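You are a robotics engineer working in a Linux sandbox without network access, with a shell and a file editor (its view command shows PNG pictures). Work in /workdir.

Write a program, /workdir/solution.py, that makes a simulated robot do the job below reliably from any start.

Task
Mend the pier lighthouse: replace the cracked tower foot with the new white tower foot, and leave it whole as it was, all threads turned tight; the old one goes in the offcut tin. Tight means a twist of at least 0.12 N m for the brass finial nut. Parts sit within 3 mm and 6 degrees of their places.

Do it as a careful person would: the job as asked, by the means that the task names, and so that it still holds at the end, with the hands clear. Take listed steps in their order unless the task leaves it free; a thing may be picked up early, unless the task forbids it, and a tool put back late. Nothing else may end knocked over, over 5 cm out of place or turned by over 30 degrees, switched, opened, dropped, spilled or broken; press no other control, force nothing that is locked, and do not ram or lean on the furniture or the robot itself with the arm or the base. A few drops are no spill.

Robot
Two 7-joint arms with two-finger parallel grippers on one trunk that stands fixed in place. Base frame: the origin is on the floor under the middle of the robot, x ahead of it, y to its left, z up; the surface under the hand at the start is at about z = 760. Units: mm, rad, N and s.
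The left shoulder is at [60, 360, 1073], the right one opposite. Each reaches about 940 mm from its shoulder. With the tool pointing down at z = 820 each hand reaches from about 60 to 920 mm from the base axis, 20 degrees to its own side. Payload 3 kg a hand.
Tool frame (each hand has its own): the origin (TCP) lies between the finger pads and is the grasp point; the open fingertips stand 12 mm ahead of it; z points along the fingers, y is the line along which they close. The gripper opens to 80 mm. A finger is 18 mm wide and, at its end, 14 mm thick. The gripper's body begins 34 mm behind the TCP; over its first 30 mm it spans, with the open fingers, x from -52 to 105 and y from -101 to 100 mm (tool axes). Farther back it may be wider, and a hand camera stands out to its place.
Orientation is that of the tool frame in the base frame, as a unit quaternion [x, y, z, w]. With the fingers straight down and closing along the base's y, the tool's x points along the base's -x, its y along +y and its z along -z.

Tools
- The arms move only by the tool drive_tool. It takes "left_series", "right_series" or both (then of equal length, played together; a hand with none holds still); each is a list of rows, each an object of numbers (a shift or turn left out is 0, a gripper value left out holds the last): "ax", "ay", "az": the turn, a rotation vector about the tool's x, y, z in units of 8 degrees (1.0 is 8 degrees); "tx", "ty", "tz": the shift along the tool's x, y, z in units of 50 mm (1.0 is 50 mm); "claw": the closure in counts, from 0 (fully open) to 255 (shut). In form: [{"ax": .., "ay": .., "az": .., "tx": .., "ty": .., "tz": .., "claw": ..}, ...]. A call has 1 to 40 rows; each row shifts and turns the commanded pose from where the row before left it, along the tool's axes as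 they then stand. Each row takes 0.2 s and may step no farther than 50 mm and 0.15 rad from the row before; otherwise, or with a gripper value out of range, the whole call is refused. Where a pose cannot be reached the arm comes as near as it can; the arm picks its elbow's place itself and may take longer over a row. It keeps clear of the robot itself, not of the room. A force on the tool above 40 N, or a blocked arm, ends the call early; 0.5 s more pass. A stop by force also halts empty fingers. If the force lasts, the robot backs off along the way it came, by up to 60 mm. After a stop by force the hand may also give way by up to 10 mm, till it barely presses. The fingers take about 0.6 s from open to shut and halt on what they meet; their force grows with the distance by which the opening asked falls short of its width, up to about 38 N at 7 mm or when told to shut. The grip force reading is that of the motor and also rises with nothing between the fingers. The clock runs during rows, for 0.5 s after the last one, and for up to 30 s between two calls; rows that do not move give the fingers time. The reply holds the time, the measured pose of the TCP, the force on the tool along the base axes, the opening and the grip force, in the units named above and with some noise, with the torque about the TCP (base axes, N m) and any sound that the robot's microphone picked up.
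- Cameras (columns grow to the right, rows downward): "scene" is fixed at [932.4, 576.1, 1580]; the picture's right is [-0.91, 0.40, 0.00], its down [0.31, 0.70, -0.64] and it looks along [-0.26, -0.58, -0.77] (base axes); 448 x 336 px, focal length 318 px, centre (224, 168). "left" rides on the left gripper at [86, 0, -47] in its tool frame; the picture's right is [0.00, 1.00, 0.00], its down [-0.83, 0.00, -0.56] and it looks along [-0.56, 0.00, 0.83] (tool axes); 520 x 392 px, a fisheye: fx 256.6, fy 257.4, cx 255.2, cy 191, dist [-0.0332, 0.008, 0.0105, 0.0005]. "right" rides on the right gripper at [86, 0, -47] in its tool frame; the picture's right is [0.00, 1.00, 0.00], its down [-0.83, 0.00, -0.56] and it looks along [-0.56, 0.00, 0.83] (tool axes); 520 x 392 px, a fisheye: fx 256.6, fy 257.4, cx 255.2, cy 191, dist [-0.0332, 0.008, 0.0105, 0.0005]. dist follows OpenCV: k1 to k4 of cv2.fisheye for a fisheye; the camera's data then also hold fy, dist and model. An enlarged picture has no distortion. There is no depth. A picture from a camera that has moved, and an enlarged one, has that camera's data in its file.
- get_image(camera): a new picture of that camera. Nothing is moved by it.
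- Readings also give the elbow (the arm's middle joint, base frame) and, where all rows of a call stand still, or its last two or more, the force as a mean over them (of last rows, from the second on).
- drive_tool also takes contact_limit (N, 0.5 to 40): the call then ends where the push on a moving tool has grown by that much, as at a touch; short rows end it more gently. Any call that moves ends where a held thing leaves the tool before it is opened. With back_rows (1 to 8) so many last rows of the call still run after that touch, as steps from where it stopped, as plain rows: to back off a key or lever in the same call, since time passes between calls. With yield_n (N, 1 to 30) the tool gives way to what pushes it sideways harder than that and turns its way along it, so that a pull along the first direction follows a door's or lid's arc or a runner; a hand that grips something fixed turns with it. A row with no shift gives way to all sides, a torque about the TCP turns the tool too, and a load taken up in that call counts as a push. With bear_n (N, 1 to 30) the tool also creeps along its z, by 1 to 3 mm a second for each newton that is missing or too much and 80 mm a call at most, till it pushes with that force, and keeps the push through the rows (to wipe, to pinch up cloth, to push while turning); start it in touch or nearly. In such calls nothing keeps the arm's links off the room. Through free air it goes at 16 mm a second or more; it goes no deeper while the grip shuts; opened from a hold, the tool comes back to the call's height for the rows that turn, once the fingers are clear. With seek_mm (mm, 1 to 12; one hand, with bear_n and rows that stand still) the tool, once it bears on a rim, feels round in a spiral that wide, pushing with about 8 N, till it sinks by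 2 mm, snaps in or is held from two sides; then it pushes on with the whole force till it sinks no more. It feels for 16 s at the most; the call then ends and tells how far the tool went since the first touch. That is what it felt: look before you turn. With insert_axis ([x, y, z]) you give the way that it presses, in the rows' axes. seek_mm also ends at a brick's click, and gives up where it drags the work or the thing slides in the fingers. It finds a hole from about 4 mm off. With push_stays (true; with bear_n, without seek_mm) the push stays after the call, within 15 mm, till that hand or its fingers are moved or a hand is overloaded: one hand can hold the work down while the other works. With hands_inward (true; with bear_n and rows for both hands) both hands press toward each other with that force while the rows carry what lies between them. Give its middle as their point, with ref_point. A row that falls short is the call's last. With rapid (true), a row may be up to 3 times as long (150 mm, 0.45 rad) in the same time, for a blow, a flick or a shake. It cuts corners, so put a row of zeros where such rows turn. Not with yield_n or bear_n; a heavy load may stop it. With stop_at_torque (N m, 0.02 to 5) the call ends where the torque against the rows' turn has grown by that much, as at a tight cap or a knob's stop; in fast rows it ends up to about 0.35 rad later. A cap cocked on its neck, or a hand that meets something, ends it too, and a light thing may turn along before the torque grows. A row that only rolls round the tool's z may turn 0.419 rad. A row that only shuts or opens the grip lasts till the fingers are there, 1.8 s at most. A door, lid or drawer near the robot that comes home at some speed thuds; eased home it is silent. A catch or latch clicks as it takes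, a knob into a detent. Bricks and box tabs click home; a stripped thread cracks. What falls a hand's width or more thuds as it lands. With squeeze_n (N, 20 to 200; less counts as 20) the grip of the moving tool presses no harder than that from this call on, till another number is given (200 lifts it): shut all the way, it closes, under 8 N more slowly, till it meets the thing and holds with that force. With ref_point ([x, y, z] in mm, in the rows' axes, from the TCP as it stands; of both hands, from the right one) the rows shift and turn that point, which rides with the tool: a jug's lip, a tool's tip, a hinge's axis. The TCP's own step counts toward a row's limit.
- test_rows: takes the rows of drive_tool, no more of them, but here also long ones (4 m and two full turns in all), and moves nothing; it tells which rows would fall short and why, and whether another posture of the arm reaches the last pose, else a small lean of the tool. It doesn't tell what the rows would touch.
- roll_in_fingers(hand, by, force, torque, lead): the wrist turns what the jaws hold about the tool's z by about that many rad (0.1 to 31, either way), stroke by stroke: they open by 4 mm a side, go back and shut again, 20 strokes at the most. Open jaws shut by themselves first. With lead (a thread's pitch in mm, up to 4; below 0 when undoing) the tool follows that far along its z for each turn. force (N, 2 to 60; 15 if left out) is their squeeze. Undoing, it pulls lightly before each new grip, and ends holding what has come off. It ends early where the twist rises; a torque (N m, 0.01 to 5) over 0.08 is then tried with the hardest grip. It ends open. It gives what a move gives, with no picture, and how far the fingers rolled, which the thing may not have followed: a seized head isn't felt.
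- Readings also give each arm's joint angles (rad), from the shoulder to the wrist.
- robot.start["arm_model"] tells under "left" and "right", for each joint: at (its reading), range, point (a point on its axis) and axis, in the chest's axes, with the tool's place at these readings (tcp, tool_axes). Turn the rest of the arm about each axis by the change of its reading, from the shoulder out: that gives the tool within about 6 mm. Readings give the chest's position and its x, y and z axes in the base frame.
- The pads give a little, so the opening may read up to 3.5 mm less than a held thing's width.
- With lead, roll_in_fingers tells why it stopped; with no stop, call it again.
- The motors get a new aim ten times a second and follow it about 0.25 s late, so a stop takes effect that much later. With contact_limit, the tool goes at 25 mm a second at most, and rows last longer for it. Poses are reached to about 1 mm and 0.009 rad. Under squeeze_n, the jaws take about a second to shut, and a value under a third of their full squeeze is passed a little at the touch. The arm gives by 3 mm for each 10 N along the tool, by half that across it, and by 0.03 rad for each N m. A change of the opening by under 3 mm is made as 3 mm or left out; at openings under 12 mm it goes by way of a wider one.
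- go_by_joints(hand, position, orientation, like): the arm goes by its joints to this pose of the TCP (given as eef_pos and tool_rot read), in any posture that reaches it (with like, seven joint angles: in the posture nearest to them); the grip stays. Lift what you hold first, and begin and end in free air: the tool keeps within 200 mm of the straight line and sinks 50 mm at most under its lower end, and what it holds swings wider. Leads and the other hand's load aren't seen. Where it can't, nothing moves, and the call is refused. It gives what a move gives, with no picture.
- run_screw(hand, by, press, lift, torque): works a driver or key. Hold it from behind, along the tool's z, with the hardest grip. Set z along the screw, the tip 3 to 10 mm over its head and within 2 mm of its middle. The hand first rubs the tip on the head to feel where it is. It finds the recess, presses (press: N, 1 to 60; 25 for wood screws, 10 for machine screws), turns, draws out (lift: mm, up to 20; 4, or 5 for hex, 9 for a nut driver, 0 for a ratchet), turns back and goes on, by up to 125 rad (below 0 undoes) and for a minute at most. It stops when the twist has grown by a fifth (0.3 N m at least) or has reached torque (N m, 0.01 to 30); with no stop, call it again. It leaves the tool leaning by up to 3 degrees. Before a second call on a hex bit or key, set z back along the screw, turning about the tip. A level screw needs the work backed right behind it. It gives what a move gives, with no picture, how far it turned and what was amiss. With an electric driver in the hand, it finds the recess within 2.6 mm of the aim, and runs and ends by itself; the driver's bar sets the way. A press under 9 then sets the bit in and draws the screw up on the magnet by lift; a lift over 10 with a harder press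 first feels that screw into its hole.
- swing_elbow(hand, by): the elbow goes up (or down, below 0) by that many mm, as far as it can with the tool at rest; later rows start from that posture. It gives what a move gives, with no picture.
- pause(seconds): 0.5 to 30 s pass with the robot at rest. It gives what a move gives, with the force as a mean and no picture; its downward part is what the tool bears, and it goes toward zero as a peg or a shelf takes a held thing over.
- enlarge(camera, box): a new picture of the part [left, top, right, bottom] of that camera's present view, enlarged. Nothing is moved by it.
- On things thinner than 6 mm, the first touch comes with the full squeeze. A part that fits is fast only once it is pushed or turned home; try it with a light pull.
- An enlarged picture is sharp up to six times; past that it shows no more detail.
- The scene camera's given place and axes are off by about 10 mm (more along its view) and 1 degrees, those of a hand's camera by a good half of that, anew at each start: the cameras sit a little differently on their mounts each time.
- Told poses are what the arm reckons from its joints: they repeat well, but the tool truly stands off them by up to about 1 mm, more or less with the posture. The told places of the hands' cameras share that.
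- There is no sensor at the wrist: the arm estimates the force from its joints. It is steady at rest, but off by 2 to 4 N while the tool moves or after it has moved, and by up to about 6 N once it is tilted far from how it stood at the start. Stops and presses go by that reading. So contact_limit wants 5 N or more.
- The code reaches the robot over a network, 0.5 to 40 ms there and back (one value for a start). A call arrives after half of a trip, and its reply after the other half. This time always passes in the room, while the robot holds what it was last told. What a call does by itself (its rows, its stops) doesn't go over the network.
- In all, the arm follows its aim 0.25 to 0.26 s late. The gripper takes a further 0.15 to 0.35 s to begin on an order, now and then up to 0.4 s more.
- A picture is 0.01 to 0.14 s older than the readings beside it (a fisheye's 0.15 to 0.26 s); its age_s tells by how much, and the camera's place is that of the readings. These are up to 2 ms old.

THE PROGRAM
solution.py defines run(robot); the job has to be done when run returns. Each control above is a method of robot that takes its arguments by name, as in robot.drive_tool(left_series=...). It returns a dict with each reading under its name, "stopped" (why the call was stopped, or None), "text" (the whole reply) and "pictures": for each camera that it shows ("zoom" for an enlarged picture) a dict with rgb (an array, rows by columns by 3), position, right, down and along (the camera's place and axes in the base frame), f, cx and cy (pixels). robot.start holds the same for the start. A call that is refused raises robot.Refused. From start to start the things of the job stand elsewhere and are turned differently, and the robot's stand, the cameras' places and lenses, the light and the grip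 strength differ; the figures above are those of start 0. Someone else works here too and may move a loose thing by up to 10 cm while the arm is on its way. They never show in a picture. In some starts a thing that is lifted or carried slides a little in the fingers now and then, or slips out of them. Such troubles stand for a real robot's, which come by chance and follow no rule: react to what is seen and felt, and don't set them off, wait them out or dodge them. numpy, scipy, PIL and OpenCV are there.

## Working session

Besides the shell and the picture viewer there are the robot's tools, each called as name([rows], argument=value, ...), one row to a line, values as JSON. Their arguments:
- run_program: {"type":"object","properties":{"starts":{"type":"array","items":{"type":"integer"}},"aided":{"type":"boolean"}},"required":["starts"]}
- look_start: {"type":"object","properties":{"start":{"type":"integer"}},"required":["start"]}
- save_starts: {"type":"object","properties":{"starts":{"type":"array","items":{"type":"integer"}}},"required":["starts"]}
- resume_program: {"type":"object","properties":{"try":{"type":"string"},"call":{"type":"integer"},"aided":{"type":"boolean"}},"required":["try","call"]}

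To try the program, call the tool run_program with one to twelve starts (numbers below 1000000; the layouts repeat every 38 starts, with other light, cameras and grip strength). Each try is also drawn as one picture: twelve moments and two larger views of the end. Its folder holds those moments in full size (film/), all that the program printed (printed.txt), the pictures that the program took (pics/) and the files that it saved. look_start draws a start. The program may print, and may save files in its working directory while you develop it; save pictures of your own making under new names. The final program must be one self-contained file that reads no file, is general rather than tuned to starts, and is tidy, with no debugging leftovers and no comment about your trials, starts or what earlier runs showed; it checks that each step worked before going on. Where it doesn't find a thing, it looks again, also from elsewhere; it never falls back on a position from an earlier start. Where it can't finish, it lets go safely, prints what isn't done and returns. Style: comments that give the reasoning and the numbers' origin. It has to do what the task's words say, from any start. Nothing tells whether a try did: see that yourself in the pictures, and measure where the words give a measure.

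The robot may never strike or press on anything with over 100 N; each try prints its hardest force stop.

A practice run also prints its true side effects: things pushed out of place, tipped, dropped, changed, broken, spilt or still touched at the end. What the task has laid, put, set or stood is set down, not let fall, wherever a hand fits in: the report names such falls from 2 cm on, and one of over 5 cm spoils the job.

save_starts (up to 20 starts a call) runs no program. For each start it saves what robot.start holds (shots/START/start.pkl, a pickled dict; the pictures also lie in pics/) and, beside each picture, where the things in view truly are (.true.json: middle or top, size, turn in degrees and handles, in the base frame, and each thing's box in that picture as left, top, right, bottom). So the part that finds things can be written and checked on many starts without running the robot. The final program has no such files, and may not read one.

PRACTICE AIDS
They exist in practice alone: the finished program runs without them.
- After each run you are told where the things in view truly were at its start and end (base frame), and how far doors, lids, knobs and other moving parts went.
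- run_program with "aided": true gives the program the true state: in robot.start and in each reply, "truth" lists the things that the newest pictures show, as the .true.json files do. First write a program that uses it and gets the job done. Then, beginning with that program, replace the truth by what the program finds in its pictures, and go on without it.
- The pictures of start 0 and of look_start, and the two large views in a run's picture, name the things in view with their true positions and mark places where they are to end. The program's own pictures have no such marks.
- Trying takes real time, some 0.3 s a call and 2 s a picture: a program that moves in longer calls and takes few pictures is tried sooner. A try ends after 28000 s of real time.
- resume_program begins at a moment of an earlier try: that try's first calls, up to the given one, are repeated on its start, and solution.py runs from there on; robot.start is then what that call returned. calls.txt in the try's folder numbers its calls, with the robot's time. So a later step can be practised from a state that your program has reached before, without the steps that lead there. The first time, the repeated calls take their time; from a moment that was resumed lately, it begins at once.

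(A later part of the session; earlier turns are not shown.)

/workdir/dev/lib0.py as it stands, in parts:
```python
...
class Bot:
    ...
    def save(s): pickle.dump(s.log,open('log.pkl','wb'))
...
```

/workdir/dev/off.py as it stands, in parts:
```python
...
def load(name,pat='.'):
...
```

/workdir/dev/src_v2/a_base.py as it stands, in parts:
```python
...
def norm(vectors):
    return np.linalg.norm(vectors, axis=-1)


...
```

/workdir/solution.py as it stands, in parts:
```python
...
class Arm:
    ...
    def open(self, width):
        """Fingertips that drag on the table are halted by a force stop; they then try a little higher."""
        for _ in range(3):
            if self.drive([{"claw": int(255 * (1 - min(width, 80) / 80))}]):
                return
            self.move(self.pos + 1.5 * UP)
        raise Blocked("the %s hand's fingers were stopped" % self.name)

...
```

run_program(starts=[4040,4044,4045,4049,4052,4056,4061,4065,4066,4068,4073,4079])

```text
start 4040: the program ran to its end; ended at 862 s after 557 calls; force stops 0; side effects: none; picture: runs/044_start4040/film.png
truly, at the start (base frame, mm): model pier middle [437.0, -134.0, 832.0], turned -143.0 degrees; white tower foot middle [507.0, -55.0, 778.0], turned -101.0 degrees; red tower top middle [437.0, -134.0, 833.0], turned -143.0 degrees; black gallery middle [437.0, -134.0, 856.0], turned -143.0 degrees; yellow lantern middle [437.0, -134.0, 869.0], turned -143.0 degrees; green roof middle [437.0, -134.0, 888.0], turned -143.0 degrees; brass finial nut middle [437.0, -134.0, 906.0], turned -143.0 degrees; cracked tower foot middle [437.0, -134.0, 800.0], turned -143.0 degrees; offcut tin top [600.0, -610.0, 761.0], turned -90.0 degrees; cork sanding block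 middle [540.0, -450.0, 772.0], turned -82.0 degrees; frigate hull middle [530.0, 140.0, 769.0], turned -93.0 degrees; destroyer hull middle [600.0, 150.0, 769.0], turned -78.0 degrees; tiny jet middle [540.0, -278.0, 764.0], turned -90.0 degrees; spare runner middle [540.0, -280.0, 762.0], turned -90.0 degrees; dusting brush middle [515.0, -620.0, 776.0], turned -87.0 degrees; tug hull middle [685.0, 150.0, 770.0], turned -85.0 degrees
truly, at the end (base frame, mm): model pier middle [437.0, -134.0, 832.0], turned -144.0 degrees; white tower foot middle [436.0, -133.0, 800.0], turned -24.0 degrees; red tower top middle [437.0, -134.0, 833.0], turned -143.0 degrees; black gallery middle [437.0, -134.0, 856.0], turned -141.0 degrees; yellow lantern middle [437.0, -134.0, 869.0], turned -139.0 degrees; green roof middle [437.0, -134.0, 888.0], turned -146.0 degrees; brass finial nut middle [437.0, -134.0, 906.0], turned -64.0 degrees; cracked tower foot middle [601.0, -610.0, 782.0], turned 16.0 degrees; offcut tin top [600.0, -610.0, 761.0], turned -90.0 degrees; cork sanding block middle [540.0, -450.0, 772.0], turned -82.0 degrees; blue detail brush middle [555.0, 369.0, 763.0], turned -93.0 degrees; red paint brush middle [595.0, 379.0, 763.0], turned -86.0 degrees; tiny jet middle [540.0, -278.0, 764.0], turned -90.0 degrees; spare runner middle [540.0, -280.0, 762.0], turned -90.0 degrees; dusting brush middle [515.0, -620.0, 776.0], turned -87.0 degrees; offcut tin middle [600.0, -610.0, 774.0], turned -96.0 degrees
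truly, parts that move: kitchen scale tare button slides from 0 (shut) to 2 (open) mm: -0 at the start, -0 to -0 on the way, -0 at the end; middle table drawer slides from 0 (shut) to 310 (open) mm: 0 at the start, 0 to 0 on the way, 0 at the end; right table drawer slides from 0 (shut) to 310 (open) mm: 0 at the start, 0 to 0 on the way, 0 at the end; booklet cover turns from 0 (shut) to 180 (open) degrees: -0 at the start, -0 to -0 on the way, -0 at the end; left table drawer slides from 0 (shut) to 310 (open) mm: 0 at the start, 0 to 0 on the way, 0 at the end; dial turns from 0 (shut) to 355 (open) degrees: 0 at the start, 0 to 0 on the way, 0 at the end
The lighthouse is mended and the cracked foot is in the tin.

start 4044: the program ran to its end; ended at 938 s after 589 calls; force stops 0; side effects: none; picture: runs/044_start4044/film.png
truly, at the start (base frame, mm): model pier middle [442.0, 52.0, 832.0], turned -126.0 degrees; white tower foot middle [542.0, 32.0, 778.0], turned -105.0 degrees; red tower top middle [442.0, 52.0, 833.0], turned -126.0 degrees; black gallery middle [442.0, 52.0, 856.0], turned -126.0 degrees; yellow lantern middle [442.0, 52.0, 869.0], turned -126.0 degrees; green roof middle [442.0, 52.0, 888.0], turned -126.0 degrees; brass finial nut middle [442.0, 52.0, 906.0], turned -126.0 degrees; cracked tower foot middle [442.0, 52.0, 800.0], turned -126.0 degrees; offcut tin top [650.0, -560.0, 761.0], turned -90.0 degrees; frigate hull middle [580.0, 190.0, 769.0], turned -93.0 degrees; destroyer hull middle [650.0, 200.0, 769.0], turned -78.0 degrees; cork sanding block middle [590.0, -400.0, 772.0], turned -82.0 degrees; tiny jet middle [590.0, -228.0, 764.0], turned -90.0 degrees; spare runner middle [590.0, -230.0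, 762.0], turned -90.0 degrees; tug hull middle [735.0, 200.0, 770.0], turned -85.0 degrees; blue detail brush middle [605.0, 419.0, 763.0], turned -93.0 degrees
truly, at the end (base frame, mm): model pier middle [441.0, 52.0, 832.0], turned -125.0 degrees; white tower foot middle [441.0, 52.0, 800.0], turned 114.0 degrees; red tower top middle [441.0, 52.0, 833.0], turned -140.0 degrees; black gallery middle [441.0, 52.0, 856.0], turned -125.0 degrees; yellow lantern middle [441.0, 52.0, 869.0], turned -125.0 degrees; green roof middle [441.0, 52.0, 888.0], turned -125.0 degrees; brass finial nut middle [441.0, 52.0, 906.0], turned -56.0 degrees; cracked tower foot middle [650.0, -560.0, 782.0], turned 49.0 degrees; offcut tin top [650.0, -560.0, 761.0], turned -90.0 degrees; cork sanding block middle [590.0, -400.0, 772.0], turned -82.0 degrees; blue detail brush middle [605.0, 419.0, 763.0], turned -93.0 degrees; dusting brush middle [565.0, -570.0, 776.0], turned -87.0 degrees; red paint brush middle [645.0, 429.0, 763.0], turned -86.0 degrees; offcut tin middle [650.0, -560.0, 774.0], turned -96.0 degrees; tiny jet middle [590.0, -228.0, 764.0], turned -90.0 degrees; spare runner middle [590.0, -230.0, 762.0], turned -90.0 degrees
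truly, parts that move: middle table drawer slides from 0 (shut) to 310 (open) mm: 0 at the start, 0 to 0 on the way, 0 at the end; right table drawer slides from 0 (shut) to 310 (open) mm: 0 at the start, 0 to 0 on the way, 0 at the end; kitchen scale tare button slides from 0 (shut) to 2 (open) mm: -0 at the start, -0 to -0 on the way, -0 at the end; dial turns from 0 (shut) to 355 (open) degrees: 0 at the start, 0 to 0 on the way, 0 at the end
The lighthouse is mended and the cracked foot is in the tin.

start 4045: the program ran to its end; ended at 980 s after 632 calls; force stops 0; side effects: none; picture: runs/044_start4045/film.png
truly, at the start (base frame, mm): model pier middle [787.0, -186.0, 832.0], turned 145.0 degrees; white tower foot middle [925.0, -277.0, 778.0], turned 105.0 degrees; red tower top middle [787.0, -186.0, 833.0], turned 145.0 degrees; black gallery middle [787.0, -186.0, 856.0], turned 145.0 degrees; yellow lantern middle [787.0, -186.0, 869.0], turned 145.0 degrees; green roof middle [787.0, -186.0, 888.0], turned 145.0 degrees; brass finial nut middle [787.0, -186.0, 906.0], turned 145.0 degrees; cracked tower foot middle [787.0, -186.0, 800.0], turned 145.0 degrees; offcut tin top [850.0, 310.0, 761.0], turned 90.0 degrees; model submarine middle [481.0, -15.0, 859.0], turned 93.0 degrees; tiny mid-size delta jet middle [555.0, -309.0, 786.0], turned 90.0 degrees; tiny swept-wing attack jet middle [556.0, -278.0, 786.0], turned 89.0 degrees; model aircraft carrier middle [465.0, -204.0, 856.0], turned 90.0 degrees; tiny wide-winged bomber middle [553.0, -220.0, 788.0], turned 90.0 degrees; light runner with three pins middle [582.0, 45.0, 765.0], turned 90.0 degrees; aircraft sprue middle [576.0, -256.0, 778.0], turned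 90.0 degrees
truly, at the end (base frame, mm): model pier middle [787.0, -187.0, 832.0], turned 145.0 degrees; white tower foot middle [787.0, -186.0, 800.0], turned 145.0 degrees; red tower top middle [787.0, -186.0, 833.0], turned 142.0 degrees; black gallery middle [787.0, -187.0, 856.0], turned 139.0 degrees; yellow lantern middle [787.0, -187.0, 869.0], turned 147.0 degrees; green roof middle [787.0, -187.0, 888.0], turned 146.0 degrees; brass finial nut middle [787.0, -187.0, 906.0], turned -134.0 degrees; cracked tower foot middle [848.0, 310.0, 782.0], turned -130.0 degrees; offcut tin top [850.0, 310.0, 761.0], turned 90.0 degrees; dial middle [580.0, 410.0, 808.0], turned to 0.0 degrees (shut 0.0, open 355.0); kitchen timer middle [580.0, 410.0, 777.0], turned 90.0 degrees; tiny mid-size delta jet middle [555.0, -309.0, 786.0], turned 90.0 degrees; model aircraft carrier middle [465.0, -204.0, 856.0], turned 90.0 degrees; wooden display base middle [450.0, -219.0, 775.0], turned 90.0 degrees; masking tape middle [600.0, 550.0, 772.0], turned 90.0 degrees; aircraft sprue middle [576.0, -256.0, 778.0], turned 90.0 degrees
truly, parts that move: dial turns from 0 (shut) to 355 (open) degrees: 0 at the start, 0 to 0 on the way, 0 at the end; kitchen scale tare button slides from 0 (shut) to 2 (open) mm: -0 at the start, -0 to -0 on the way, -0 at the end; booklet cover turns from 0 (shut) to 180 (open) degrees: -0 at the start, -0 to -0 on the way, -0 at the end; middle table drawer slides from 0 (shut) to 310 (open) mm: 0 at the start, 0 to 0 on the way, 0 at the end
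The lighthouse is mended and the cracked foot is in the tin.

start 4049: the program ran to its end; ended at 900 s after 581 calls; force stops 0; side effects: none; picture: runs/044_start4049/film.png
truly, at the start (base frame, mm): model pier middle [416.0, -113.0, 832.0], turned -128.0 degrees; white tower foot middle [528.0, -112.0, 778.0], turned -106.0 degrees; red tower top middle [416.0, -113.0, 833.0], turned -128.0 degrees; black gallery middle [416.0, -113.0, 856.0], turned -128.0 degrees; yellow lantern middle [416.0, -113.0, 869.0], turned -128.0 degrees; green roof middle [416.0, -113.0, 888.0], turned -128.0 degrees; brass finial nut middle [416.0, -113.0, 906.0], turned -128.0 degrees; cracked tower foot middle [416.0, -113.0, 800.0], turned -128.0 degrees; offcut tin top [600.0, -610.0, 761.0], turned -90.0 degrees; frigate hull middle [530.0, 140.0, 769.0], turned -93.0 degrees; cork sanding block middle [540.0, -450.0, 772.0], turned -82.0 degrees; destroyer hull middle [600.0, 150.0, 769.0], turned -78.0 degrees; dusting brush middle [515.0, -620.0, 776.0], turned -87.0 degrees; offcut tin middle [600.0, -610.0, 774.0], turned -96.0 degrees; tug hull middle [685.0, 150.0, 770.0], turned -85.0 degrees
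truly, at the end (base frame, mm): model pier middle [416.0, -113.0, 832.0], turned -128.0 degrees; white tower foot middle [416.0, -113.0, 800.0], turned -65.0 degrees; red tower top middle [415.0, -112.0, 833.0], turned -127.0 degrees; black gallery middle [416.0, -113.0, 856.0], turned -127.0 degrees; yellow lantern middle [416.0, -113.0, 869.0], turned -127.0 degrees; green roof middle [416.0, -113.0, 888.0], turned -127.0 degrees; brass finial nut middle [416.0, -113.0, 906.0], turned -62.0 degrees; cracked tower foot middle [601.0, -609.0, 782.0], turned -118.0 degrees; offcut tin top [600.0, -610.0, 761.0], turned -90.0 degrees; cork sanding block middle [540.0, -450.0, 772.0], turned -82.0 degrees; blue detail brush middle [555.0, 369.0, 763.0], turned -93.0 degrees; red paint brush middle [595.0, 379.0, 763.0], turned -86.0 degrees; tiny jet middle [540.0, -278.0, 764.0], turned -90.0 degrees; spare runner middle [540.0, -280.0, 762.0], turned -90.0 degrees; dusting brush middle [515.0, -620.0, 776.0], turned -87.0 degrees; offcut tin middle [600.0, -610.0, 774.0], turned -96.0 degrees
truly, parts that move: kitchen scale tare button slides from 0 (shut) to 2 (open) mm: -0 at the start, -0 to -0 on the way, -0 at the end; left table drawer slides from 0 (shut) to 310 (open) mm: 0 at the start, 0 to 0 on the way, 0 at the end; middle table drawer slides from 0 (shut) to 310 (open) mm: 0 at the start, 0 to 0 on the way, 0 at the end; right table drawer slides from 0 (shut) to 310 (open) mm: 0 at the start, 0 to 0 on the way, 0 at the end; dial turns from 0 (shut) to 355 (open) degrees: 0 at the start, 0 to 0 on the way, 0 at the end
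The lighthouse is mended and the cracked foot is in the tin.

start 4052: the program ran to its end; ended at 884 s after 562 calls; force stops 0; side effects: none; picture: runs/044_start4052/film.png
truly, at the start (base frame, mm): model pier middle [613.0, -81.0, 832.0], turned -33.0 degrees; white tower foot middle [628.0, 22.0, 778.0], turned -71.0 degrees; red tower top middle [613.0, -81.0, 833.0], turned -33.0 degrees; black gallery middle [613.0, -81.0, 856.0], turned -33.0 degrees; yellow lantern middle [613.0, -81.0, 869.0], turned -33.0 degrees; green roof middle [613.0, -81.0, 888.0], turned -33.0 degrees; brass finial nut middle [613.0, -81.0, 906.0], turned -33.0 degrees; cracked tower foot middle [613.0, -81.0, 800.0], turned -33.0 degrees; offcut tin top [700.0, -560.0, 761.0], turned -90.0 degrees; frigate hull middle [630.0, 190.0, 769.0], turned -93.0 degrees; destroyer hull middle [700.0, 200.0, 769.0], turned -78.0 degrees; cork sanding block middle [640.0, -400.0, 772.0], turned -82.0 degrees; tiny jet middle [640.0, -228.0, 764.0], turned -90.0 degrees; spare runner middle [640.0, -230.0, 762.0], turned -90.0 degrees; tug hull middle [785.0, 200.0, 770.0], turned -85.0 degrees; dusting brush middle [615.0, -570.0, 776.0], turned -87.0 degrees
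truly, at the end (base frame, mm): model pier middle [613.0, -81.0, 832.0], turned -33.0 degrees; white tower foot middle [613.0, -81.0, 800.0], turned 27.0 degrees; red tower top middle [613.0, -82.0, 833.0], turned -32.0 degrees; black gallery middle [613.0, -82.0, 856.0], turned -32.0 degrees; yellow lantern middle [613.0, -82.0, 869.0], turned -32.0 degrees; green roof middle [613.0, -81.0, 888.0], turned -26.0 degrees; brass finial nut middle [613.0, -81.0, 906.0], turned 41.0 degrees; cracked tower foot middle [699.0, -560.0, 782.0], turned 159.0 degrees; offcut tin top [700.0, -560.0, 761.0], turned -90.0 degrees; cork sanding block middle [640.0, -400.0, 772.0], turned -82.0 degrees; blue detail brush middle [655.0, 419.0, 763.0], turned -93.0 degrees; dusting brush middle [615.0, -570.0, 776.0], turned -87.0 degrees; red paint brush middle [695.0, 429.0, 763.0], turned -86.0 degrees
truly, parts that move: middle table drawer slides from 0 (shut) to 310 (open) mm: 0 at the start, 0 to 0 on the way, 0 at the end; booklet cover turns from 0 (shut) to 180 (open) degrees: -0 at the start, -0 to -0 on the way, -0 at the end; kitchen scale tare button slides from 0 (shut) to 2 (open) mm: -0 at the start, -0 to -0 on the way, -0 at the end; dial turns from 0 (shut) to 355 (open) degrees: 0 at the start, 0 to 0 on the way, 0 at the end
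The lighthouse is mended and the cracked foot is in the tin.

start 4056: the program ran to its end; ended at 927 s after 604 calls; force stops 0; side effects: none; picture: runs/044_start4056/film.png
truly, at the start (base frame, mm): model pier middle [475.0, -74.0, 832.0], turned -42.0 degrees; white tower foot middle [546.0, 17.0, 778.0], turned -71.0 degrees; red tower top middle [475.0, -74.0, 833.0], turned -42.0 degrees; black gallery middle [475.0, -74.0, 856.0], turned -42.0 degrees; yellow lantern middle [475.0, -74.0, 869.0], turned -42.0 degrees; green roof middle [475.0, -74.0, 888.0], turned -42.0 degrees; brass finial nut middle [475.0, -74.0, 906.0], turned -42.0 degrees; cracked tower foot middle [475.0, -74.0, 800.0], turned -42.0 degrees; offcut tin top [600.0, -610.0, 761.0], turned -90.0 degrees; cork sanding block middle [540.0, -450.0, 772.0], turned -82.0 degrees; tiny jet middle [540.0, -278.0, 764.0], turned -90.0 degrees; spare runner middle [540.0, -280.0, 762.0], turned -90.0 degrees; frigate hull middle [530.0, 140.0, 769.0], turned -93.0 degrees
truly, at the end (base frame, mm): model pier middle [475.0, -75.0, 832.0], turned -41.0 degrees; white tower foot middle [475.0, -75.0, 800.0], turned -162.0 degrees; red tower top middle [475.0, -74.0, 833.0], turned -42.0 degrees; black gallery middle [475.0, -74.0, 856.0], turned -22.0 degrees; yellow lantern middle [475.0, -74.0, 869.0], turned -40.0 degrees; green roof middle [475.0, -74.0, 888.0], turned -34.0 degrees; brass finial nut middle [475.0, -75.0, 906.0], turned -37.0 degrees; cracked tower foot middle [600.0, -610.0, 782.0], turned -17.0 degrees; offcut tin top [600.0, -610.0, 761.0], turned -90.0 degrees; cork sanding block middle [540.0, -450.0, 772.0], turned -82.0 degrees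; blue detail brush middle [555.0, 369.0, 763.0], turned -93.0 degrees; red paint brush middle [595.0, 379.0, 763.0], turned -86.0 degrees; tiny jet middle [540.0, -278.0, 764.0], turned -90.0 degrees; spare runner middle [540.0, -280.0, 762.0], turned -90.0 degrees; dusting brush middle [515.0, -620.0, 776.0], turned -87.0 degrees; offcut tin middle [600.0, -610.0, 774.0], turned -96.0 degrees
truly, parts that move: kitchen scale tare button slides from 0 (shut) to 2 (open) mm: -0 at the start, -0 to -0 on the way, -0 at the end; left table drawer slides from 0 (shut) to 310 (open) mm: 0 at the start, 0 to 0 on the way, 0 at the end; middle table drawer slides from 0 (shut) to 310 (open) mm: 0 at the start, 0 to 0 on the way, 0 at the end; right table drawer slides from 0 (shut) to 310 (open) mm: 0 at the start, 0 to 0 on the way, 0 at the end; dial turns from 0 (shut) to 355 (open) degrees: 0 at the start, 0 to 0 on the way, 0 at the end
Trying again: the gallery wasn't where it had been.
The lighthouse is mended and the cracked foot is in the tin.

start 4061: the program ran to its end; ended at 920 s after 581 calls; force stops 0; side effects: none; picture: runs/044_start4061/film.png
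truly, at the start (base frame, mm): model pier middle [593.0, -66.0, 832.0], turned -50.0 degrees; white tower foot middle [616.0, 61.0, 778.0], turned -91.0 degrees; red tower top middle [593.0, -66.0, 833.0], turned -50.0 degrees; black gallery middle [593.0, -66.0, 856.0], turned -50.0 degrees; yellow lantern middle [593.0, -66.0, 869.0], turned -50.0 degrees; green roof middle [593.0, -66.0, 888.0], turned -50.0 degrees; brass finial nut middle [593.0, -66.0, 906.0], turned -50.0 degrees; cracked tower foot middle [593.0, -66.0, 800.0], turned -50.0 degrees; offcut tin top [700.0, -560.0, 761.0], turned -90.0 degrees; frigate hull middle [630.0, 190.0, 769.0], turned -93.0 degrees; cork sanding block middle [640.0, -400.0, 772.0], turned -82.0 degrees; destroyer hull middle [700.0, 200.0, 769.0], turned -78.0 degrees; tiny jet middle [640.0, -228.0, 764.0], turned -90.0 degrees; spare runner middle [640.0, -230.0, 762.0], turned -90.0 degrees; tug hull middle [785.0, 200.0, 770.0], turned -85.0 degrees; dusting brush middle [615.0, -570.0, 776.0], turned -87.0 degrees
truly, at the end (base frame, mm): model pier middle [593.0, -66.0, 832.0], turned -50.0 degrees; white tower foot middle [593.0, -65.0, 800.0], turned -16.0 degrees; red tower top middle [593.0, -66.0, 833.0], turned -49.0 degrees; black gallery middle [593.0, -66.0, 856.0], turned -49.0 degrees; yellow lantern middle [593.0, -66.0, 869.0], turned -44.0 degrees; green roof middle [593.0, -66.0, 888.0], turned -44.0 degrees; brass finial nut middle [593.0, -66.0, 906.0], turned 30.0 degrees; cracked tower foot middle [699.0, -560.0, 782.0], turned 138.0 degrees; offcut tin top [700.0, -560.0, 761.0], turned -90.0 degrees; cork sanding block middle [640.0, -400.0, 772.0], turned -82.0 degrees; blue detail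 brush middle [655.0, 419.0, 763.0], turned -93.0 degrees; dusting brush middle [615.0, -570.0, 776.0], turned -87.0 degrees; red paint brush middle [695.0, 429.0, 763.0], turned -86.0 degrees
truly, parts that move: middle table drawer slides from 0 (shut) to 310 (open) mm: 0 at the start, 0 to 0 on the way, 0 at the end; booklet cover turns from 0 (shut) to 180 (open) degrees: -0 at the start, -0 to -0 on the way, -0 at the end; dial turns from 0 (shut) to 355 (open) degrees: 0 at the start, 0 to 0 on the way, 0 at the end; kitchen scale tare button slides from 0 (shut) to 2 (open) mm: -0 at the start, -0 to -0 on the way, -0 at the end
The lighthouse is mended and the cracked foot is in the tin.

start 4065: the program ran to its end; ended at 1000 s after 633 calls; force stops 0; side effects: none; picture: runs/044_start4065/film.png
truly, at the start (base frame, mm): model pier middle [801.0, -138.0, 832.0], turned 152.0 degrees; white tower foot middle [947.0, -214.0, 778.0], turned 113.0 degrees; red tower top middle [801.0, -138.0, 833.0], turned 152.0 degrees; black gallery middle [801.0, -138.0, 856.0], turned 152.0 degrees; yellow lantern middle [801.0, -138.0, 869.0], turned 152.0 degrees; green roof middle [801.0, -138.0, 888.0], turned 152.0 degrees; brass finial nut middle [801.0, -138.0, 906.0], turned 152.0 degrees; cracked tower foot middle [801.0, -138.0, 800.0], turned 152.0 degrees; offcut tin top [850.0, 310.0, 761.0], turned 90.0 degrees; model submarine middle [481.0, -15.0, 859.0], turned 93.0 degrees; model aircraft carrier middle [465.0, -204.0, 856.0], turned 90.0 degrees; tiny wide-winged bomber middle [553.0, -220.0, 788.0], turned 90.0 degrees; tiny swept-wing attack jet middle [556.0, -278.0, 786.0], turned 89.0 degrees; ship nameplate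 middle [534.0, -206.0, 786.0], turned 90.0 degrees; tiny mid-size delta jet middle [555.0, -309.0, 786.0], turned 90.0 degrees; aircraft sprue middle [576.0, -256.0, 778.0], turned 90.0 degrees
truly, at the end (base frame, mm): model pier middle [802.0, -137.0, 832.0], turned 151.0 degrees; white tower foot middle [801.0, -137.0, 800.0], turned 92.0 degrees; red tower top middle [801.0, -137.0, 833.0], turned 151.0 degrees; black gallery middle [801.0, -137.0, 856.0], turned 133.0 degrees; yellow lantern middle [801.0, -137.0, 869.0], turned 151.0 degrees; green roof middle [801.0, -137.0, 888.0], turned 156.0 degrees; brass finial nut middle [802.0, -137.0, 906.0], turned -113.0 degrees; cracked tower foot middle [851.0, 312.0, 782.0], turned -170.0 degrees; offcut tin top [850.0, 310.0, 761.0], turned 90.0 degrees; dial middle [580.0, 410.0, 808.0], turned to 0.0 degrees (shut 0.0, open 355.0); kitchen timer middle [580.0, 410.0, 777.0], turned 90.0 degrees; tiny mid-size delta jet middle [555.0, -309.0, 786.0], turned 90.0 degrees; model aircraft carrier middle [465.0, -204.0, 856.0], turned 90.0 degrees; wooden display base middle [450.0, -219.0, 775.0], turned 90.0 degrees; masking tape middle [600.0, 550.0, 772.0], turned 90.0 degrees; aircraft sprue middle [576.0, -256.0, 778.0], turned 90.0 degrees
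truly, parts that move: dial turns from 0 (shut) to 355 (open) degrees: 0 at the start, 0 to 0 on the way, 0 at the end; kitchen scale tare button slides from 0 (shut) to 2 (open) mm: -0 at the start, -0 to -0 on the way, -0 at the end; booklet cover turns from 0 (shut) to 180 (open) degrees: -0 at the start, -0 to -0 on the way, -0 at the end
The lighthouse is mended and the cracked foot is in the tin.

start 4066: the program ran to its end; ended at 988 s after 627 calls; force stops 0; side effects: none; picture: runs/044_start4066/film.png
truly, at the start (base frame, mm): model pier middle [761.0, -169.0, 832.0], turned 135.0 degrees; white tower foot middle [915.0, -247.0, 778.0], turned 110.0 degrees; red tower top middle [761.0, -169.0, 833.0], turned 135.0 degrees; black gallery middle [761.0, -169.0, 856.0], turned 135.0 degrees; yellow lantern middle [761.0, -169.0, 869.0], turned 135.0 degrees; green roof middle [761.0, -169.0, 888.0], turned 135.0 degrees; brass finial nut middle [761.0, -169.0, 906.0], turned 135.0 degrees; cracked tower foot middle [761.0, -169.0, 800.0], turned 135.0 degrees; offcut tin top [850.0, 310.0, 761.0], turned 90.0 degrees; model aircraft carrier middle [464.0, -204.0, 856.0], turned 90.0 degrees; model submarine middle [481.0, -15.0, 859.0], turned 93.0 degrees; ship nameplate middle [534.0, -207.0, 786.0], turned 90.0 degrees; tiny wide-winged bomber middle [552.0, -220.0, 788.0], turned 90.0 degrees; wooden display base middle [449.0, -219.0, 775.0], turned 90.0 degrees; tiny swept-wing attack jet middle [555.0, -278.0, 786.0], turned 89.0 degrees; tiny mid-size delta jet middle [555.0, -309.0, 786.0], turned 90.0 degrees
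truly, at the end (base frame, mm): model pier middle [761.0, -170.0, 832.0], turned 135.0 degrees; white tower foot middle [761.0, -170.0, 800.0], turned 15.0 degrees; red tower top middle [761.0, -170.0, 833.0], turned 120.0 degrees; black gallery middle [761.0, -170.0, 856.0], turned 135.0 degrees; yellow lantern middle [761.0, -170.0, 869.0], turned 135.0 degrees; green roof middle [761.0, -170.0, 888.0], turned 130.0 degrees; brass finial nut middle [761.0, -170.0, 906.0], turned -142.0 degrees; cracked tower foot middle [850.0, 308.0, 782.0], turned -139.0 degrees; offcut tin top [850.0, 310.0, 761.0], turned 90.0 degrees; dial middle [580.0, 410.0, 808.0], turned to 0.0 degrees (shut 0.0, open 355.0); kitchen timer middle [580.0, 410.0, 777.0], turned 90.0 degrees; model aircraft carrier middle [464.0, -204.0, 856.0], turned 90.0 degrees; wooden display base middle [449.0, -219.0, 775.0], turned 90.0 degrees; masking tape middle [600.0, 550.0, 772.0], turned 90.0 degrees; aircraft sprue middle [576.0, -256.0, 778.0], turned 90.0 degrees; ship nameplate middle [534.0, -207.0, 786.0], turned 90.0 degrees
truly, parts that move: dial turns from 0 (shut) to 355 (open) degrees: 0 at the start, 0 to 0 on the way, 0 at the end; kitchen scale tare button slides from 0 (shut) to 2 (open) mm: -0 at the start, -0 to -0 on the way, -0 at the end; booklet cover turns from 0 (shut) to 180 (open) degrees: -0 at the start, -0 to -0 on the way, -0 at the end
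The lighthouse is mended and the cracked foot is in the tin.

start 4068: the program ran to its end; ended at 917 s after 601 calls; force stops 0; side effects: none; picture: runs/044_start4068/film.png
truly, at the start (base frame, mm): model pier middle [436.0, -154.0, 832.0], turned -92.0 degrees; white tower foot middle [509.0, -12.0, 778.0], turned -89.0 degrees; red tower top middle [436.0, -154.0, 833.0], turned -92.0 degrees; black gallery middle [436.0, -154.0, 856.0], turned -92.0 degrees; yellow lantern middle [436.0, -154.0, 869.0], turned -92.0 degrees; green roof middle [436.0, -154.0, 888.0], turned -92.0 degrees; brass finial nut middle [436.0, -154.0, 906.0], turned -92.0 degrees; cracked tower foot middle [436.0, -154.0, 800.0], turned -92.0 degrees; offcut tin top [600.0, -560.0, 761.0], turned -90.0 degrees; dusting brush middle [515.0, -570.0, 776.0], turned -87.0 degrees; cork sanding block middle [540.0, -400.0, 772.0], turned -82.0 degrees; destroyer hull middle [600.0, 200.0, 769.0], turned -78.0 degrees; frigate hull middle [530.0, 190.0, 769.0], turned -93.0 degrees; tug hull middle [685.0, 200.0, 770.0], turned -85.0 degrees; offcut tin middle [600.0, -560.0, 774.0], turned -96.0 degrees; tiny wide delta jet middle [850.0, 60.0, 768.0], turned -90.0 degrees
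truly, at the end (base frame, mm): model pier middle [436.0, -155.0, 832.0], turned -93.0 degrees; white tower foot middle [435.0, -155.0, 800.0], turned -93.0 degrees; red tower top middle [435.0, -155.0, 833.0], turned -109.0 degrees; black gallery middle [436.0, -155.0, 856.0], turned -92.0 degrees; yellow lantern middle [436.0, -155.0, 869.0], turned -93.0 degrees; green roof middle [435.0, -155.0, 888.0], turned -90.0 degrees; brass finial nut middle [436.0, -155.0, 906.0], turned -26.0 degrees; cracked tower foot middle [599.0, -559.0, 782.0], turned -163.0 degrees; offcut tin top [600.0, -560.0, 761.0], turned -90.0 degrees; cork sanding block middle [540.0, -400.0, 772.0], turned -82.0 degrees; blue detail brush middle [555.0, 419.0, 763.0], turned -93.0 degrees; dusting brush middle [515.0, -570.0, 776.0], turned -87.0 degrees; red paint brush middle [595.0, 429.0, 763.0], turned -86.0 degrees; offcut tin middle [600.0, -560.0, 774.0], turned -96.0 degrees; tiny jet middle [540.0, -228.0, 764.0], turned -90.0 degrees; spare runner middle [540.0, -230.0, 762.0], turned -90.0 degrees
truly, parts that move: kitchen scale tare button slides from 0 (shut) to 2 (open) mm: -0 at the start, -0 to -0 on the way, -0 at the end; middle table drawer slides from 0 (shut) to 310 (open) mm: 0 at the start, 0 to 0 on the way, 0 at the end; right table drawer slides from 0 (shut) to 310 (open) mm: 0 at the start, 0 to 0 on the way, 0 at the end; left table drawer slides from 0 (shut) to 310 (open) mm: 0 at the start, 0 to 0 on the way, 0 at the end; dial turns from 0 (shut) to 355 (open) degrees: 0 at the start, 0 to 0 on the way, 0 at the end
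Trying again: the cracked foot slipped out of the fingers.
The lighthouse is mended and the cracked foot is in the tin.

start 4073: the program ran to its end; ended at 864 s after 559 calls; force stops 0; side effects: none; picture: runs/044_start4073/film.png
truly, at the start (base frame, mm): model pier middle [440.0, -113.0, 832.0], turned -79.0 degrees; white tower foot middle [498.0, 31.0, 778.0], turned -86.0 degrees; red tower top middle [440.0, -113.0, 833.0], turned -79.0 degrees; black gallery middle [440.0, -113.0, 856.0], turned -79.0 degrees; yellow lantern middle [440.0, -113.0, 869.0], turned -79.0 degrees; green roof middle [440.0, -113.0, 888.0], turned -79.0 degrees; brass finial nut middle [440.0, -113.0, 906.0], turned -79.0 degrees; cracked tower foot middle [440.0, -113.0, 800.0], turned -79.0 degrees; offcut tin top [600.0, -560.0, 761.0], turned -90.0 degrees; cork sanding block middle [540.0, -400.0, 772.0], turned -82.0 degrees; tiny jet middle [540.0, -228.0, 764.0], turned -90.0 degrees; spare runner middle [540.0, -230.0, 762.0], turned -90.0 degrees; dusting brush middle [515.0, -570.0, 776.0], turned -87.0 degrees; offcut tin middle [600.0, -560.0, 774.0], turned -96.0 degrees; right table drawer middle [417.0, -537.0, 654.0], slid to 0.0 (shut 0.0, open 310.0)
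truly, at the end (base frame, mm): model pier middle [439.0, -113.0, 832.0], turned -79.0 degrees; white tower foot middle [440.0, -113.0, 800.0], turned 41.0 degrees; red tower top middle [440.0, -113.0, 833.0], turned -78.0 degrees; black gallery middle [440.0, -113.0, 856.0], turned -78.0 degrees; yellow lantern middle [440.0, -113.0, 869.0], turned -78.0 degrees; green roof middle [439.0, -113.0, 888.0], turned -77.0 degrees; brass finial nut middle [439.0, -113.0, 906.0], turned -14.0 degrees; cracked tower foot middle [600.0, -559.0, 782.0], turned -157.0 degrees; offcut tin top [600.0, -560.0, 761.0], turned -90.0 degrees; cork sanding block middle [540.0, -400.0, 772.0], turned -82.0 degrees; blue detail brush middle [555.0, 419.0, 763.0], turned -93.0 degrees; dusting brush middle [515.0, -570.0, 776.0], turned -87.0 degrees; red paint brush middle [595.0, 429.0, 763.0], turned -86.0 degrees; offcut tin middle [600.0, -560.0, 774.0], turned -96.0 degrees; tiny jet middle [540.0, -228.0, 764.0], turned -90.0 degrees; spare runner middle [540.0, -230.0, 762.0], turned -90.0 degrees
truly, parts that move: right table drawer slides from 0 (shut) to 310 (open) mm: 0 at the start, 0 to 0 on the way, 0 at the end; middle table drawer slides from 0 (shut) to 310 (open) mm: 0 at the start, 0 to 0 on the way, 0 at the end; kitchen scale tare button slides from 0 (shut) to 2 (open) mm: -0 at the start, -0 to -0 on the way, -0 at the end; left table drawer slides from 0 (shut) to 310 (open) mm: 0 at the start, 0 to 0 on the way, 0 at the end; dial turns from 0 (shut) to 355 (open) degrees: 0 at the start, 0 to 0 on the way, 0 at the end
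The lighthouse is mended and the cracked foot is in the tin.

start 4079: the program ran to its end; ended at 997 s after 645 calls; force stops 0; side effects: none; picture: runs/044_start4079/film.png
truly, at the start (base frame, mm): model pier middle [479.0, -100.0, 832.0], turned -105.0 degrees; white tower foot middle [555.0, 43.0, 778.0], turned -68.0 degrees; red tower top middle [479.0, -100.0, 833.0], turned -105.0 degrees; black gallery middle [479.0, -100.0, 856.0], turned -105.0 degrees; yellow lantern middle [479.0, -100.0, 869.0], turned -105.0 degrees; green roof middle [479.0, -100.0, 888.0], turned -105.0 degrees; brass finial nut middle [479.0, -100.0, 906.0], turned -105.0 degrees; cracked tower foot middle [479.0, -100.0, 800.0], turned -105.0 degrees; offcut tin top [600.0, -560.0, 761.0], turned -90.0 degrees; frigate hull middle [530.0, 190.0, 769.0], turned -93.0 degrees; destroyer hull middle [600.0, 200.0, 769.0], turned -78.0 degrees; cork sanding block middle [540.0, -400.0, 772.0], turned -82.0 degrees; middle table drawer middle [417.0, -30.0, 654.0], slid to 0.0 (shut 0.0, open 310.0); tug hull middle [685.0, 200.0, 770.0], turned -85.0 degrees; tiny jet middle [540.0, -228.0, 764.0], turned -90.0 degrees; spare runner middle [540.0, -230.0, 762.0], turned -90.0 degrees
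truly, at the end (base frame, mm): model pier middle [479.0, -101.0, 832.0], turned -105.0 degrees; white tower foot middle [479.0, -101.0, 800.0], turned -45.0 degrees; red tower top middle [480.0, -101.0, 833.0], turned -105.0 degrees; black gallery middle [479.0, -101.0, 856.0], turned -101.0 degrees; yellow lantern middle [479.0, -101.0, 869.0], turned -105.0 degrees; green roof middle [479.0, -102.0, 888.0], turned -114.0 degrees; brass finial nut middle [479.0, -101.0, 906.0], turned -90.0 degrees; cracked tower foot middle [601.0, -559.0, 782.0], turned 177.0 degrees; offcut tin top [600.0, -560.0, 761.0], turned -90.0 degrees; cork sanding block middle [540.0, -400.0, 772.0], turned -82.0 degrees; blue detail brush middle [555.0, 419.0, 763.0], turned -93.0 degrees; dusting brush middle [515.0, -570.0, 776.0], turned -87.0 degrees; red paint brush middle [595.0, 429.0, 763.0], turned -86.0 degrees; offcut tin middle [600.0, -560.0, 774.0], turned -96.0 degrees; tiny jet middle [540.0, -228.0, 764.0], turned -90.0 degrees; spare runner middle [540.0, -230.0, 762.0], turned -90.0 degrees
truly, parts that move: middle table drawer slides from 0 (shut) to 310 (open) mm: 0 at the start, 0 to 0 on the way, 0 at the end; kitchen scale tare button slides from 0 (shut) to 2 (open) mm: -0 at the start, -0 to -0 on the way, -0 at the end; right table drawer slides from 0 (shut) to 310 (open) mm: 0 at the start, 0 to 0 on the way, 0 at the end; dial turns from 0 (shut) to 355 (open) degrees: 0 at the start, 0 to 0 on the way, 0 at the end; left table drawer slides from 0 (shut) to 310 (open) mm: 0 at the start, 0 to 0 on the way, 0 at the end
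Trying again: the new foot has slid in the fingers.
Trying again: the red tower top wasn't where it had been.
The lighthouse is mended and the cracked foot is in the tin.
```

```bash
cd /workdir && md5sum solution.py dev/final_v3.py && cat dev/off.py | head -40 && python3 - <<'E'
from PIL import Image, ImageDraw
import json,glob,numpy as np
W=Image.new('RGB',(4*400,3*400))
for row,(r,foot) in enumerate((('044_start4061',(616,61)),('040_start4036',(653,-5)),('044_start4052',(628,22)))):
    F=sorted(glob.glob('runs/%s/pics/*_zoom.json'%r)); hit=[]
    for i,f in enumerate(F):
        j=json.load(open(f)); p=np.array(j['position']); d=np.array([*foot,778])-p
        x,y,z=[d@np.array(j[k]) for k in ('right','down','along')]; im=Image.open(f[:-4]+'png')
        if abs(j['cx']+j['f']*x/z-im.width/2)<60 and abs(j['cy']+j['f']*y/z-im.height/2)<60: hit.append(i)
    sel=[hit[0],hit[-1],hit[-1]+1,hit[-1]+2]; print(r,[F[i][-13:] for i in sel])
    for c,i in enumerate(sel):
        im=Image.open(F[i][:-4]+'png').convert('RGB').resize((400,400)); ImageDraw.Draw(im).text((4,4),r+F[i][-14:-10],fill=(255,0,0)); W.paste(im,(c*400,row*400))
W.save('dev/mfoot.png')
E
```

```text
f5a1d22b4ea235b31d17be0d76ea2226  solution.py
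f5a1d22b4ea235b31d17be0d76ea2226  dev/final_v3.py
# offline helpers
import pickle,glob,re,sys,time,numpy as np,cv2
sys.path.insert(0,'/workdir/dev')
np.set_printoptions(precision=2,suppress=True,linewidth=200)
import types
S=types.ModuleType('S'); sys.modules['S']=S
exec(compile(''.join(open(f).read() for f in ['/workdir/src/a_base.py','/workdir/src/b_vision.py']+sorted(glob.glob('/workdir/src/b[0-9]*.py'))+sorted(glob.glob('/workdir/src/[c-z]*.py'))),'all','exec'),S.__dict__)
globals().update({k:v for k,v in S.__dict__.items() if not k.startswith('__')})
from mont import mont
NAMES = {OLD_FOOT: 'cracked tower foot', NEW_FOOT: 'white tower foot', TOWER_TOP: 'red tower top', GALLERY: 'black gallery', LANTERN: 'yellow lantern', ROOF: 'green roof', NUT: 'brass finial nut'}
BYNAME={p.name:p for p in NAMES}
class FakeArm:
    def __init__(s,name): s.name=name; s.mount=np.zeros(6); s.held=None
    read=Arm.read
def load(name,pat='.'):
    arms={h:FakeArm(h) for h in('left','right')}; out=[]
    for i,tag,rep,last,T in pickle.load(open('/workdir/data/%s.pkl'%name,'rb')):
        if not re.search(pat,tag): continue
        for c,p in rep['pictures'].items():
            a=None
            if c!='scene':
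                a=arms[min(arms,key=lambda h:norm(np.array(p['position'])-last[h+'_eef_pos']))]; a.read(last)
                if norm(a.pos-p['position'])>130: a=None
            v=View(p,a); v.tag,v.i,v.T,v.cam=tag,i,T,c; out.append(v)
    return arms,out
RUNS=[f.split('/')[-1][:-4] for f in sorted(glob.glob('/workdir/data/*_start*.pkl'))]
def draw(view,items,scale=1.5,im=None):
    if im is None: im=cv2.resize(view.rgb.astype(np.uint8)[...,::-1],None,fx=scale,fy=scale,interpolation=cv2.INTER_CUBIC)
    for k,(shape,pose) in enumerate(items):
        for u in view.project(placed(shape.seen(view,pose)[:,0],pose)):
            cv2.circle(im,tuple((((u+.5)*scale-.5)*16).astype(int).tolist()),14,[(255,0,255),(0,255,255),(255,255,0)][k%3],-1,cv2.LINE_AA,4)
    return im
def tpose(T,name):
    t=T[name]; return np.array([*t['centre'][:2],t['foot_top_z'][0],np.radians(t['yaw']),0])
ALL=[OLD_FOOT,TOWER_TOP,GALLERY,LANTERN,ROOF,NUT]; NEW=[NEW_FOOT]+ALL[1:]
def loadc(name,pat):
    arms,V=load(name,pat); arms['right'].mount=pickle.load(open('/workdir/data/mounts10.pkl','rb'))[name]; return arms,V
def stats(name,E,sc=None):
    E=np.array(E); print('%-22s n=%3d'%(name,len(E)),'mean',E.mean(0),'sd',E.std(0),'max',abs(E).max(0),*(['score',np.percentile(sc,[0,10,50])] if sc else []))
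def bias(v): return np.r_[v.pos+v.rot@CAMERA-v.lens['position'],0,0]Traceback (most recent call last):
  File "<stdin>", line 10, in <module>
IndexError: list index out of range
```

View /workdir/dev/mfoot.png

```text
The path /workdir/dev/mfoot.png does not exist. Please provide a valid path.
```

```bash
cd /workdir && cat runs/044_start4061/pics/$(ls runs/044_start4061/pics | grep zoom.json | sed -n 7p) | tr -d ' \n' | cut -c1-600; echo; python3 - <<'E'
from PIL import Image, ImageDraw
import json,glob,numpy as np
W=Image.new('RGB',(4*400,3*400))
for row,(r,foot) in enumerate((('044_start4061',(616,61)),('040_start4036',(653,-5)),('044_start4052',(628,22)))):
    F=sorted(glob.glob('runs/%s/pics/*_zoom.json'%r))
    sel=[30,31,32,33] if 0 else None
    D=[np.linalg.norm(np.array(json.load(open(f))['position'])-[*foot,900]) for f in F]
    print(r,len(F),np.round(D[26:38]))
    for c,i in enumerate([6,31,32,33]):
        im=Image.open(F[i][:-4]+'png').convert('RGB').resize((400,400)); ImageDraw.Draw(im).text((4,4),r+F[i][-14:-10],fill=(255,0,0)); W.paste(im,(c*400,row*400))
W.save('dev/mfoot.png')
E
```

```text
{"position":[417.9,-62.5,1075.9],"right":[0.0058,1.0,-0.0032],"down":[0.8275,-0.0031,0.5614],"along":[0.5614,-0.0059,-0.8275],"f":1289.9,"cx":-202.3,"cy":328.6,"age_s":0.203}

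044_start4061 68 [193. 185. 207. 186. 634. 633.  36. 190. 164. 191. 185. 165.]
040_start4036 71 [420. 183. 287. 163. 566. 563.  36. 179. 175. 263. 175. 162.]
044_start4052 68 [414. 169. 233. 168. 595. 593.  40. 175. 152. 234. 169. 164.]
```

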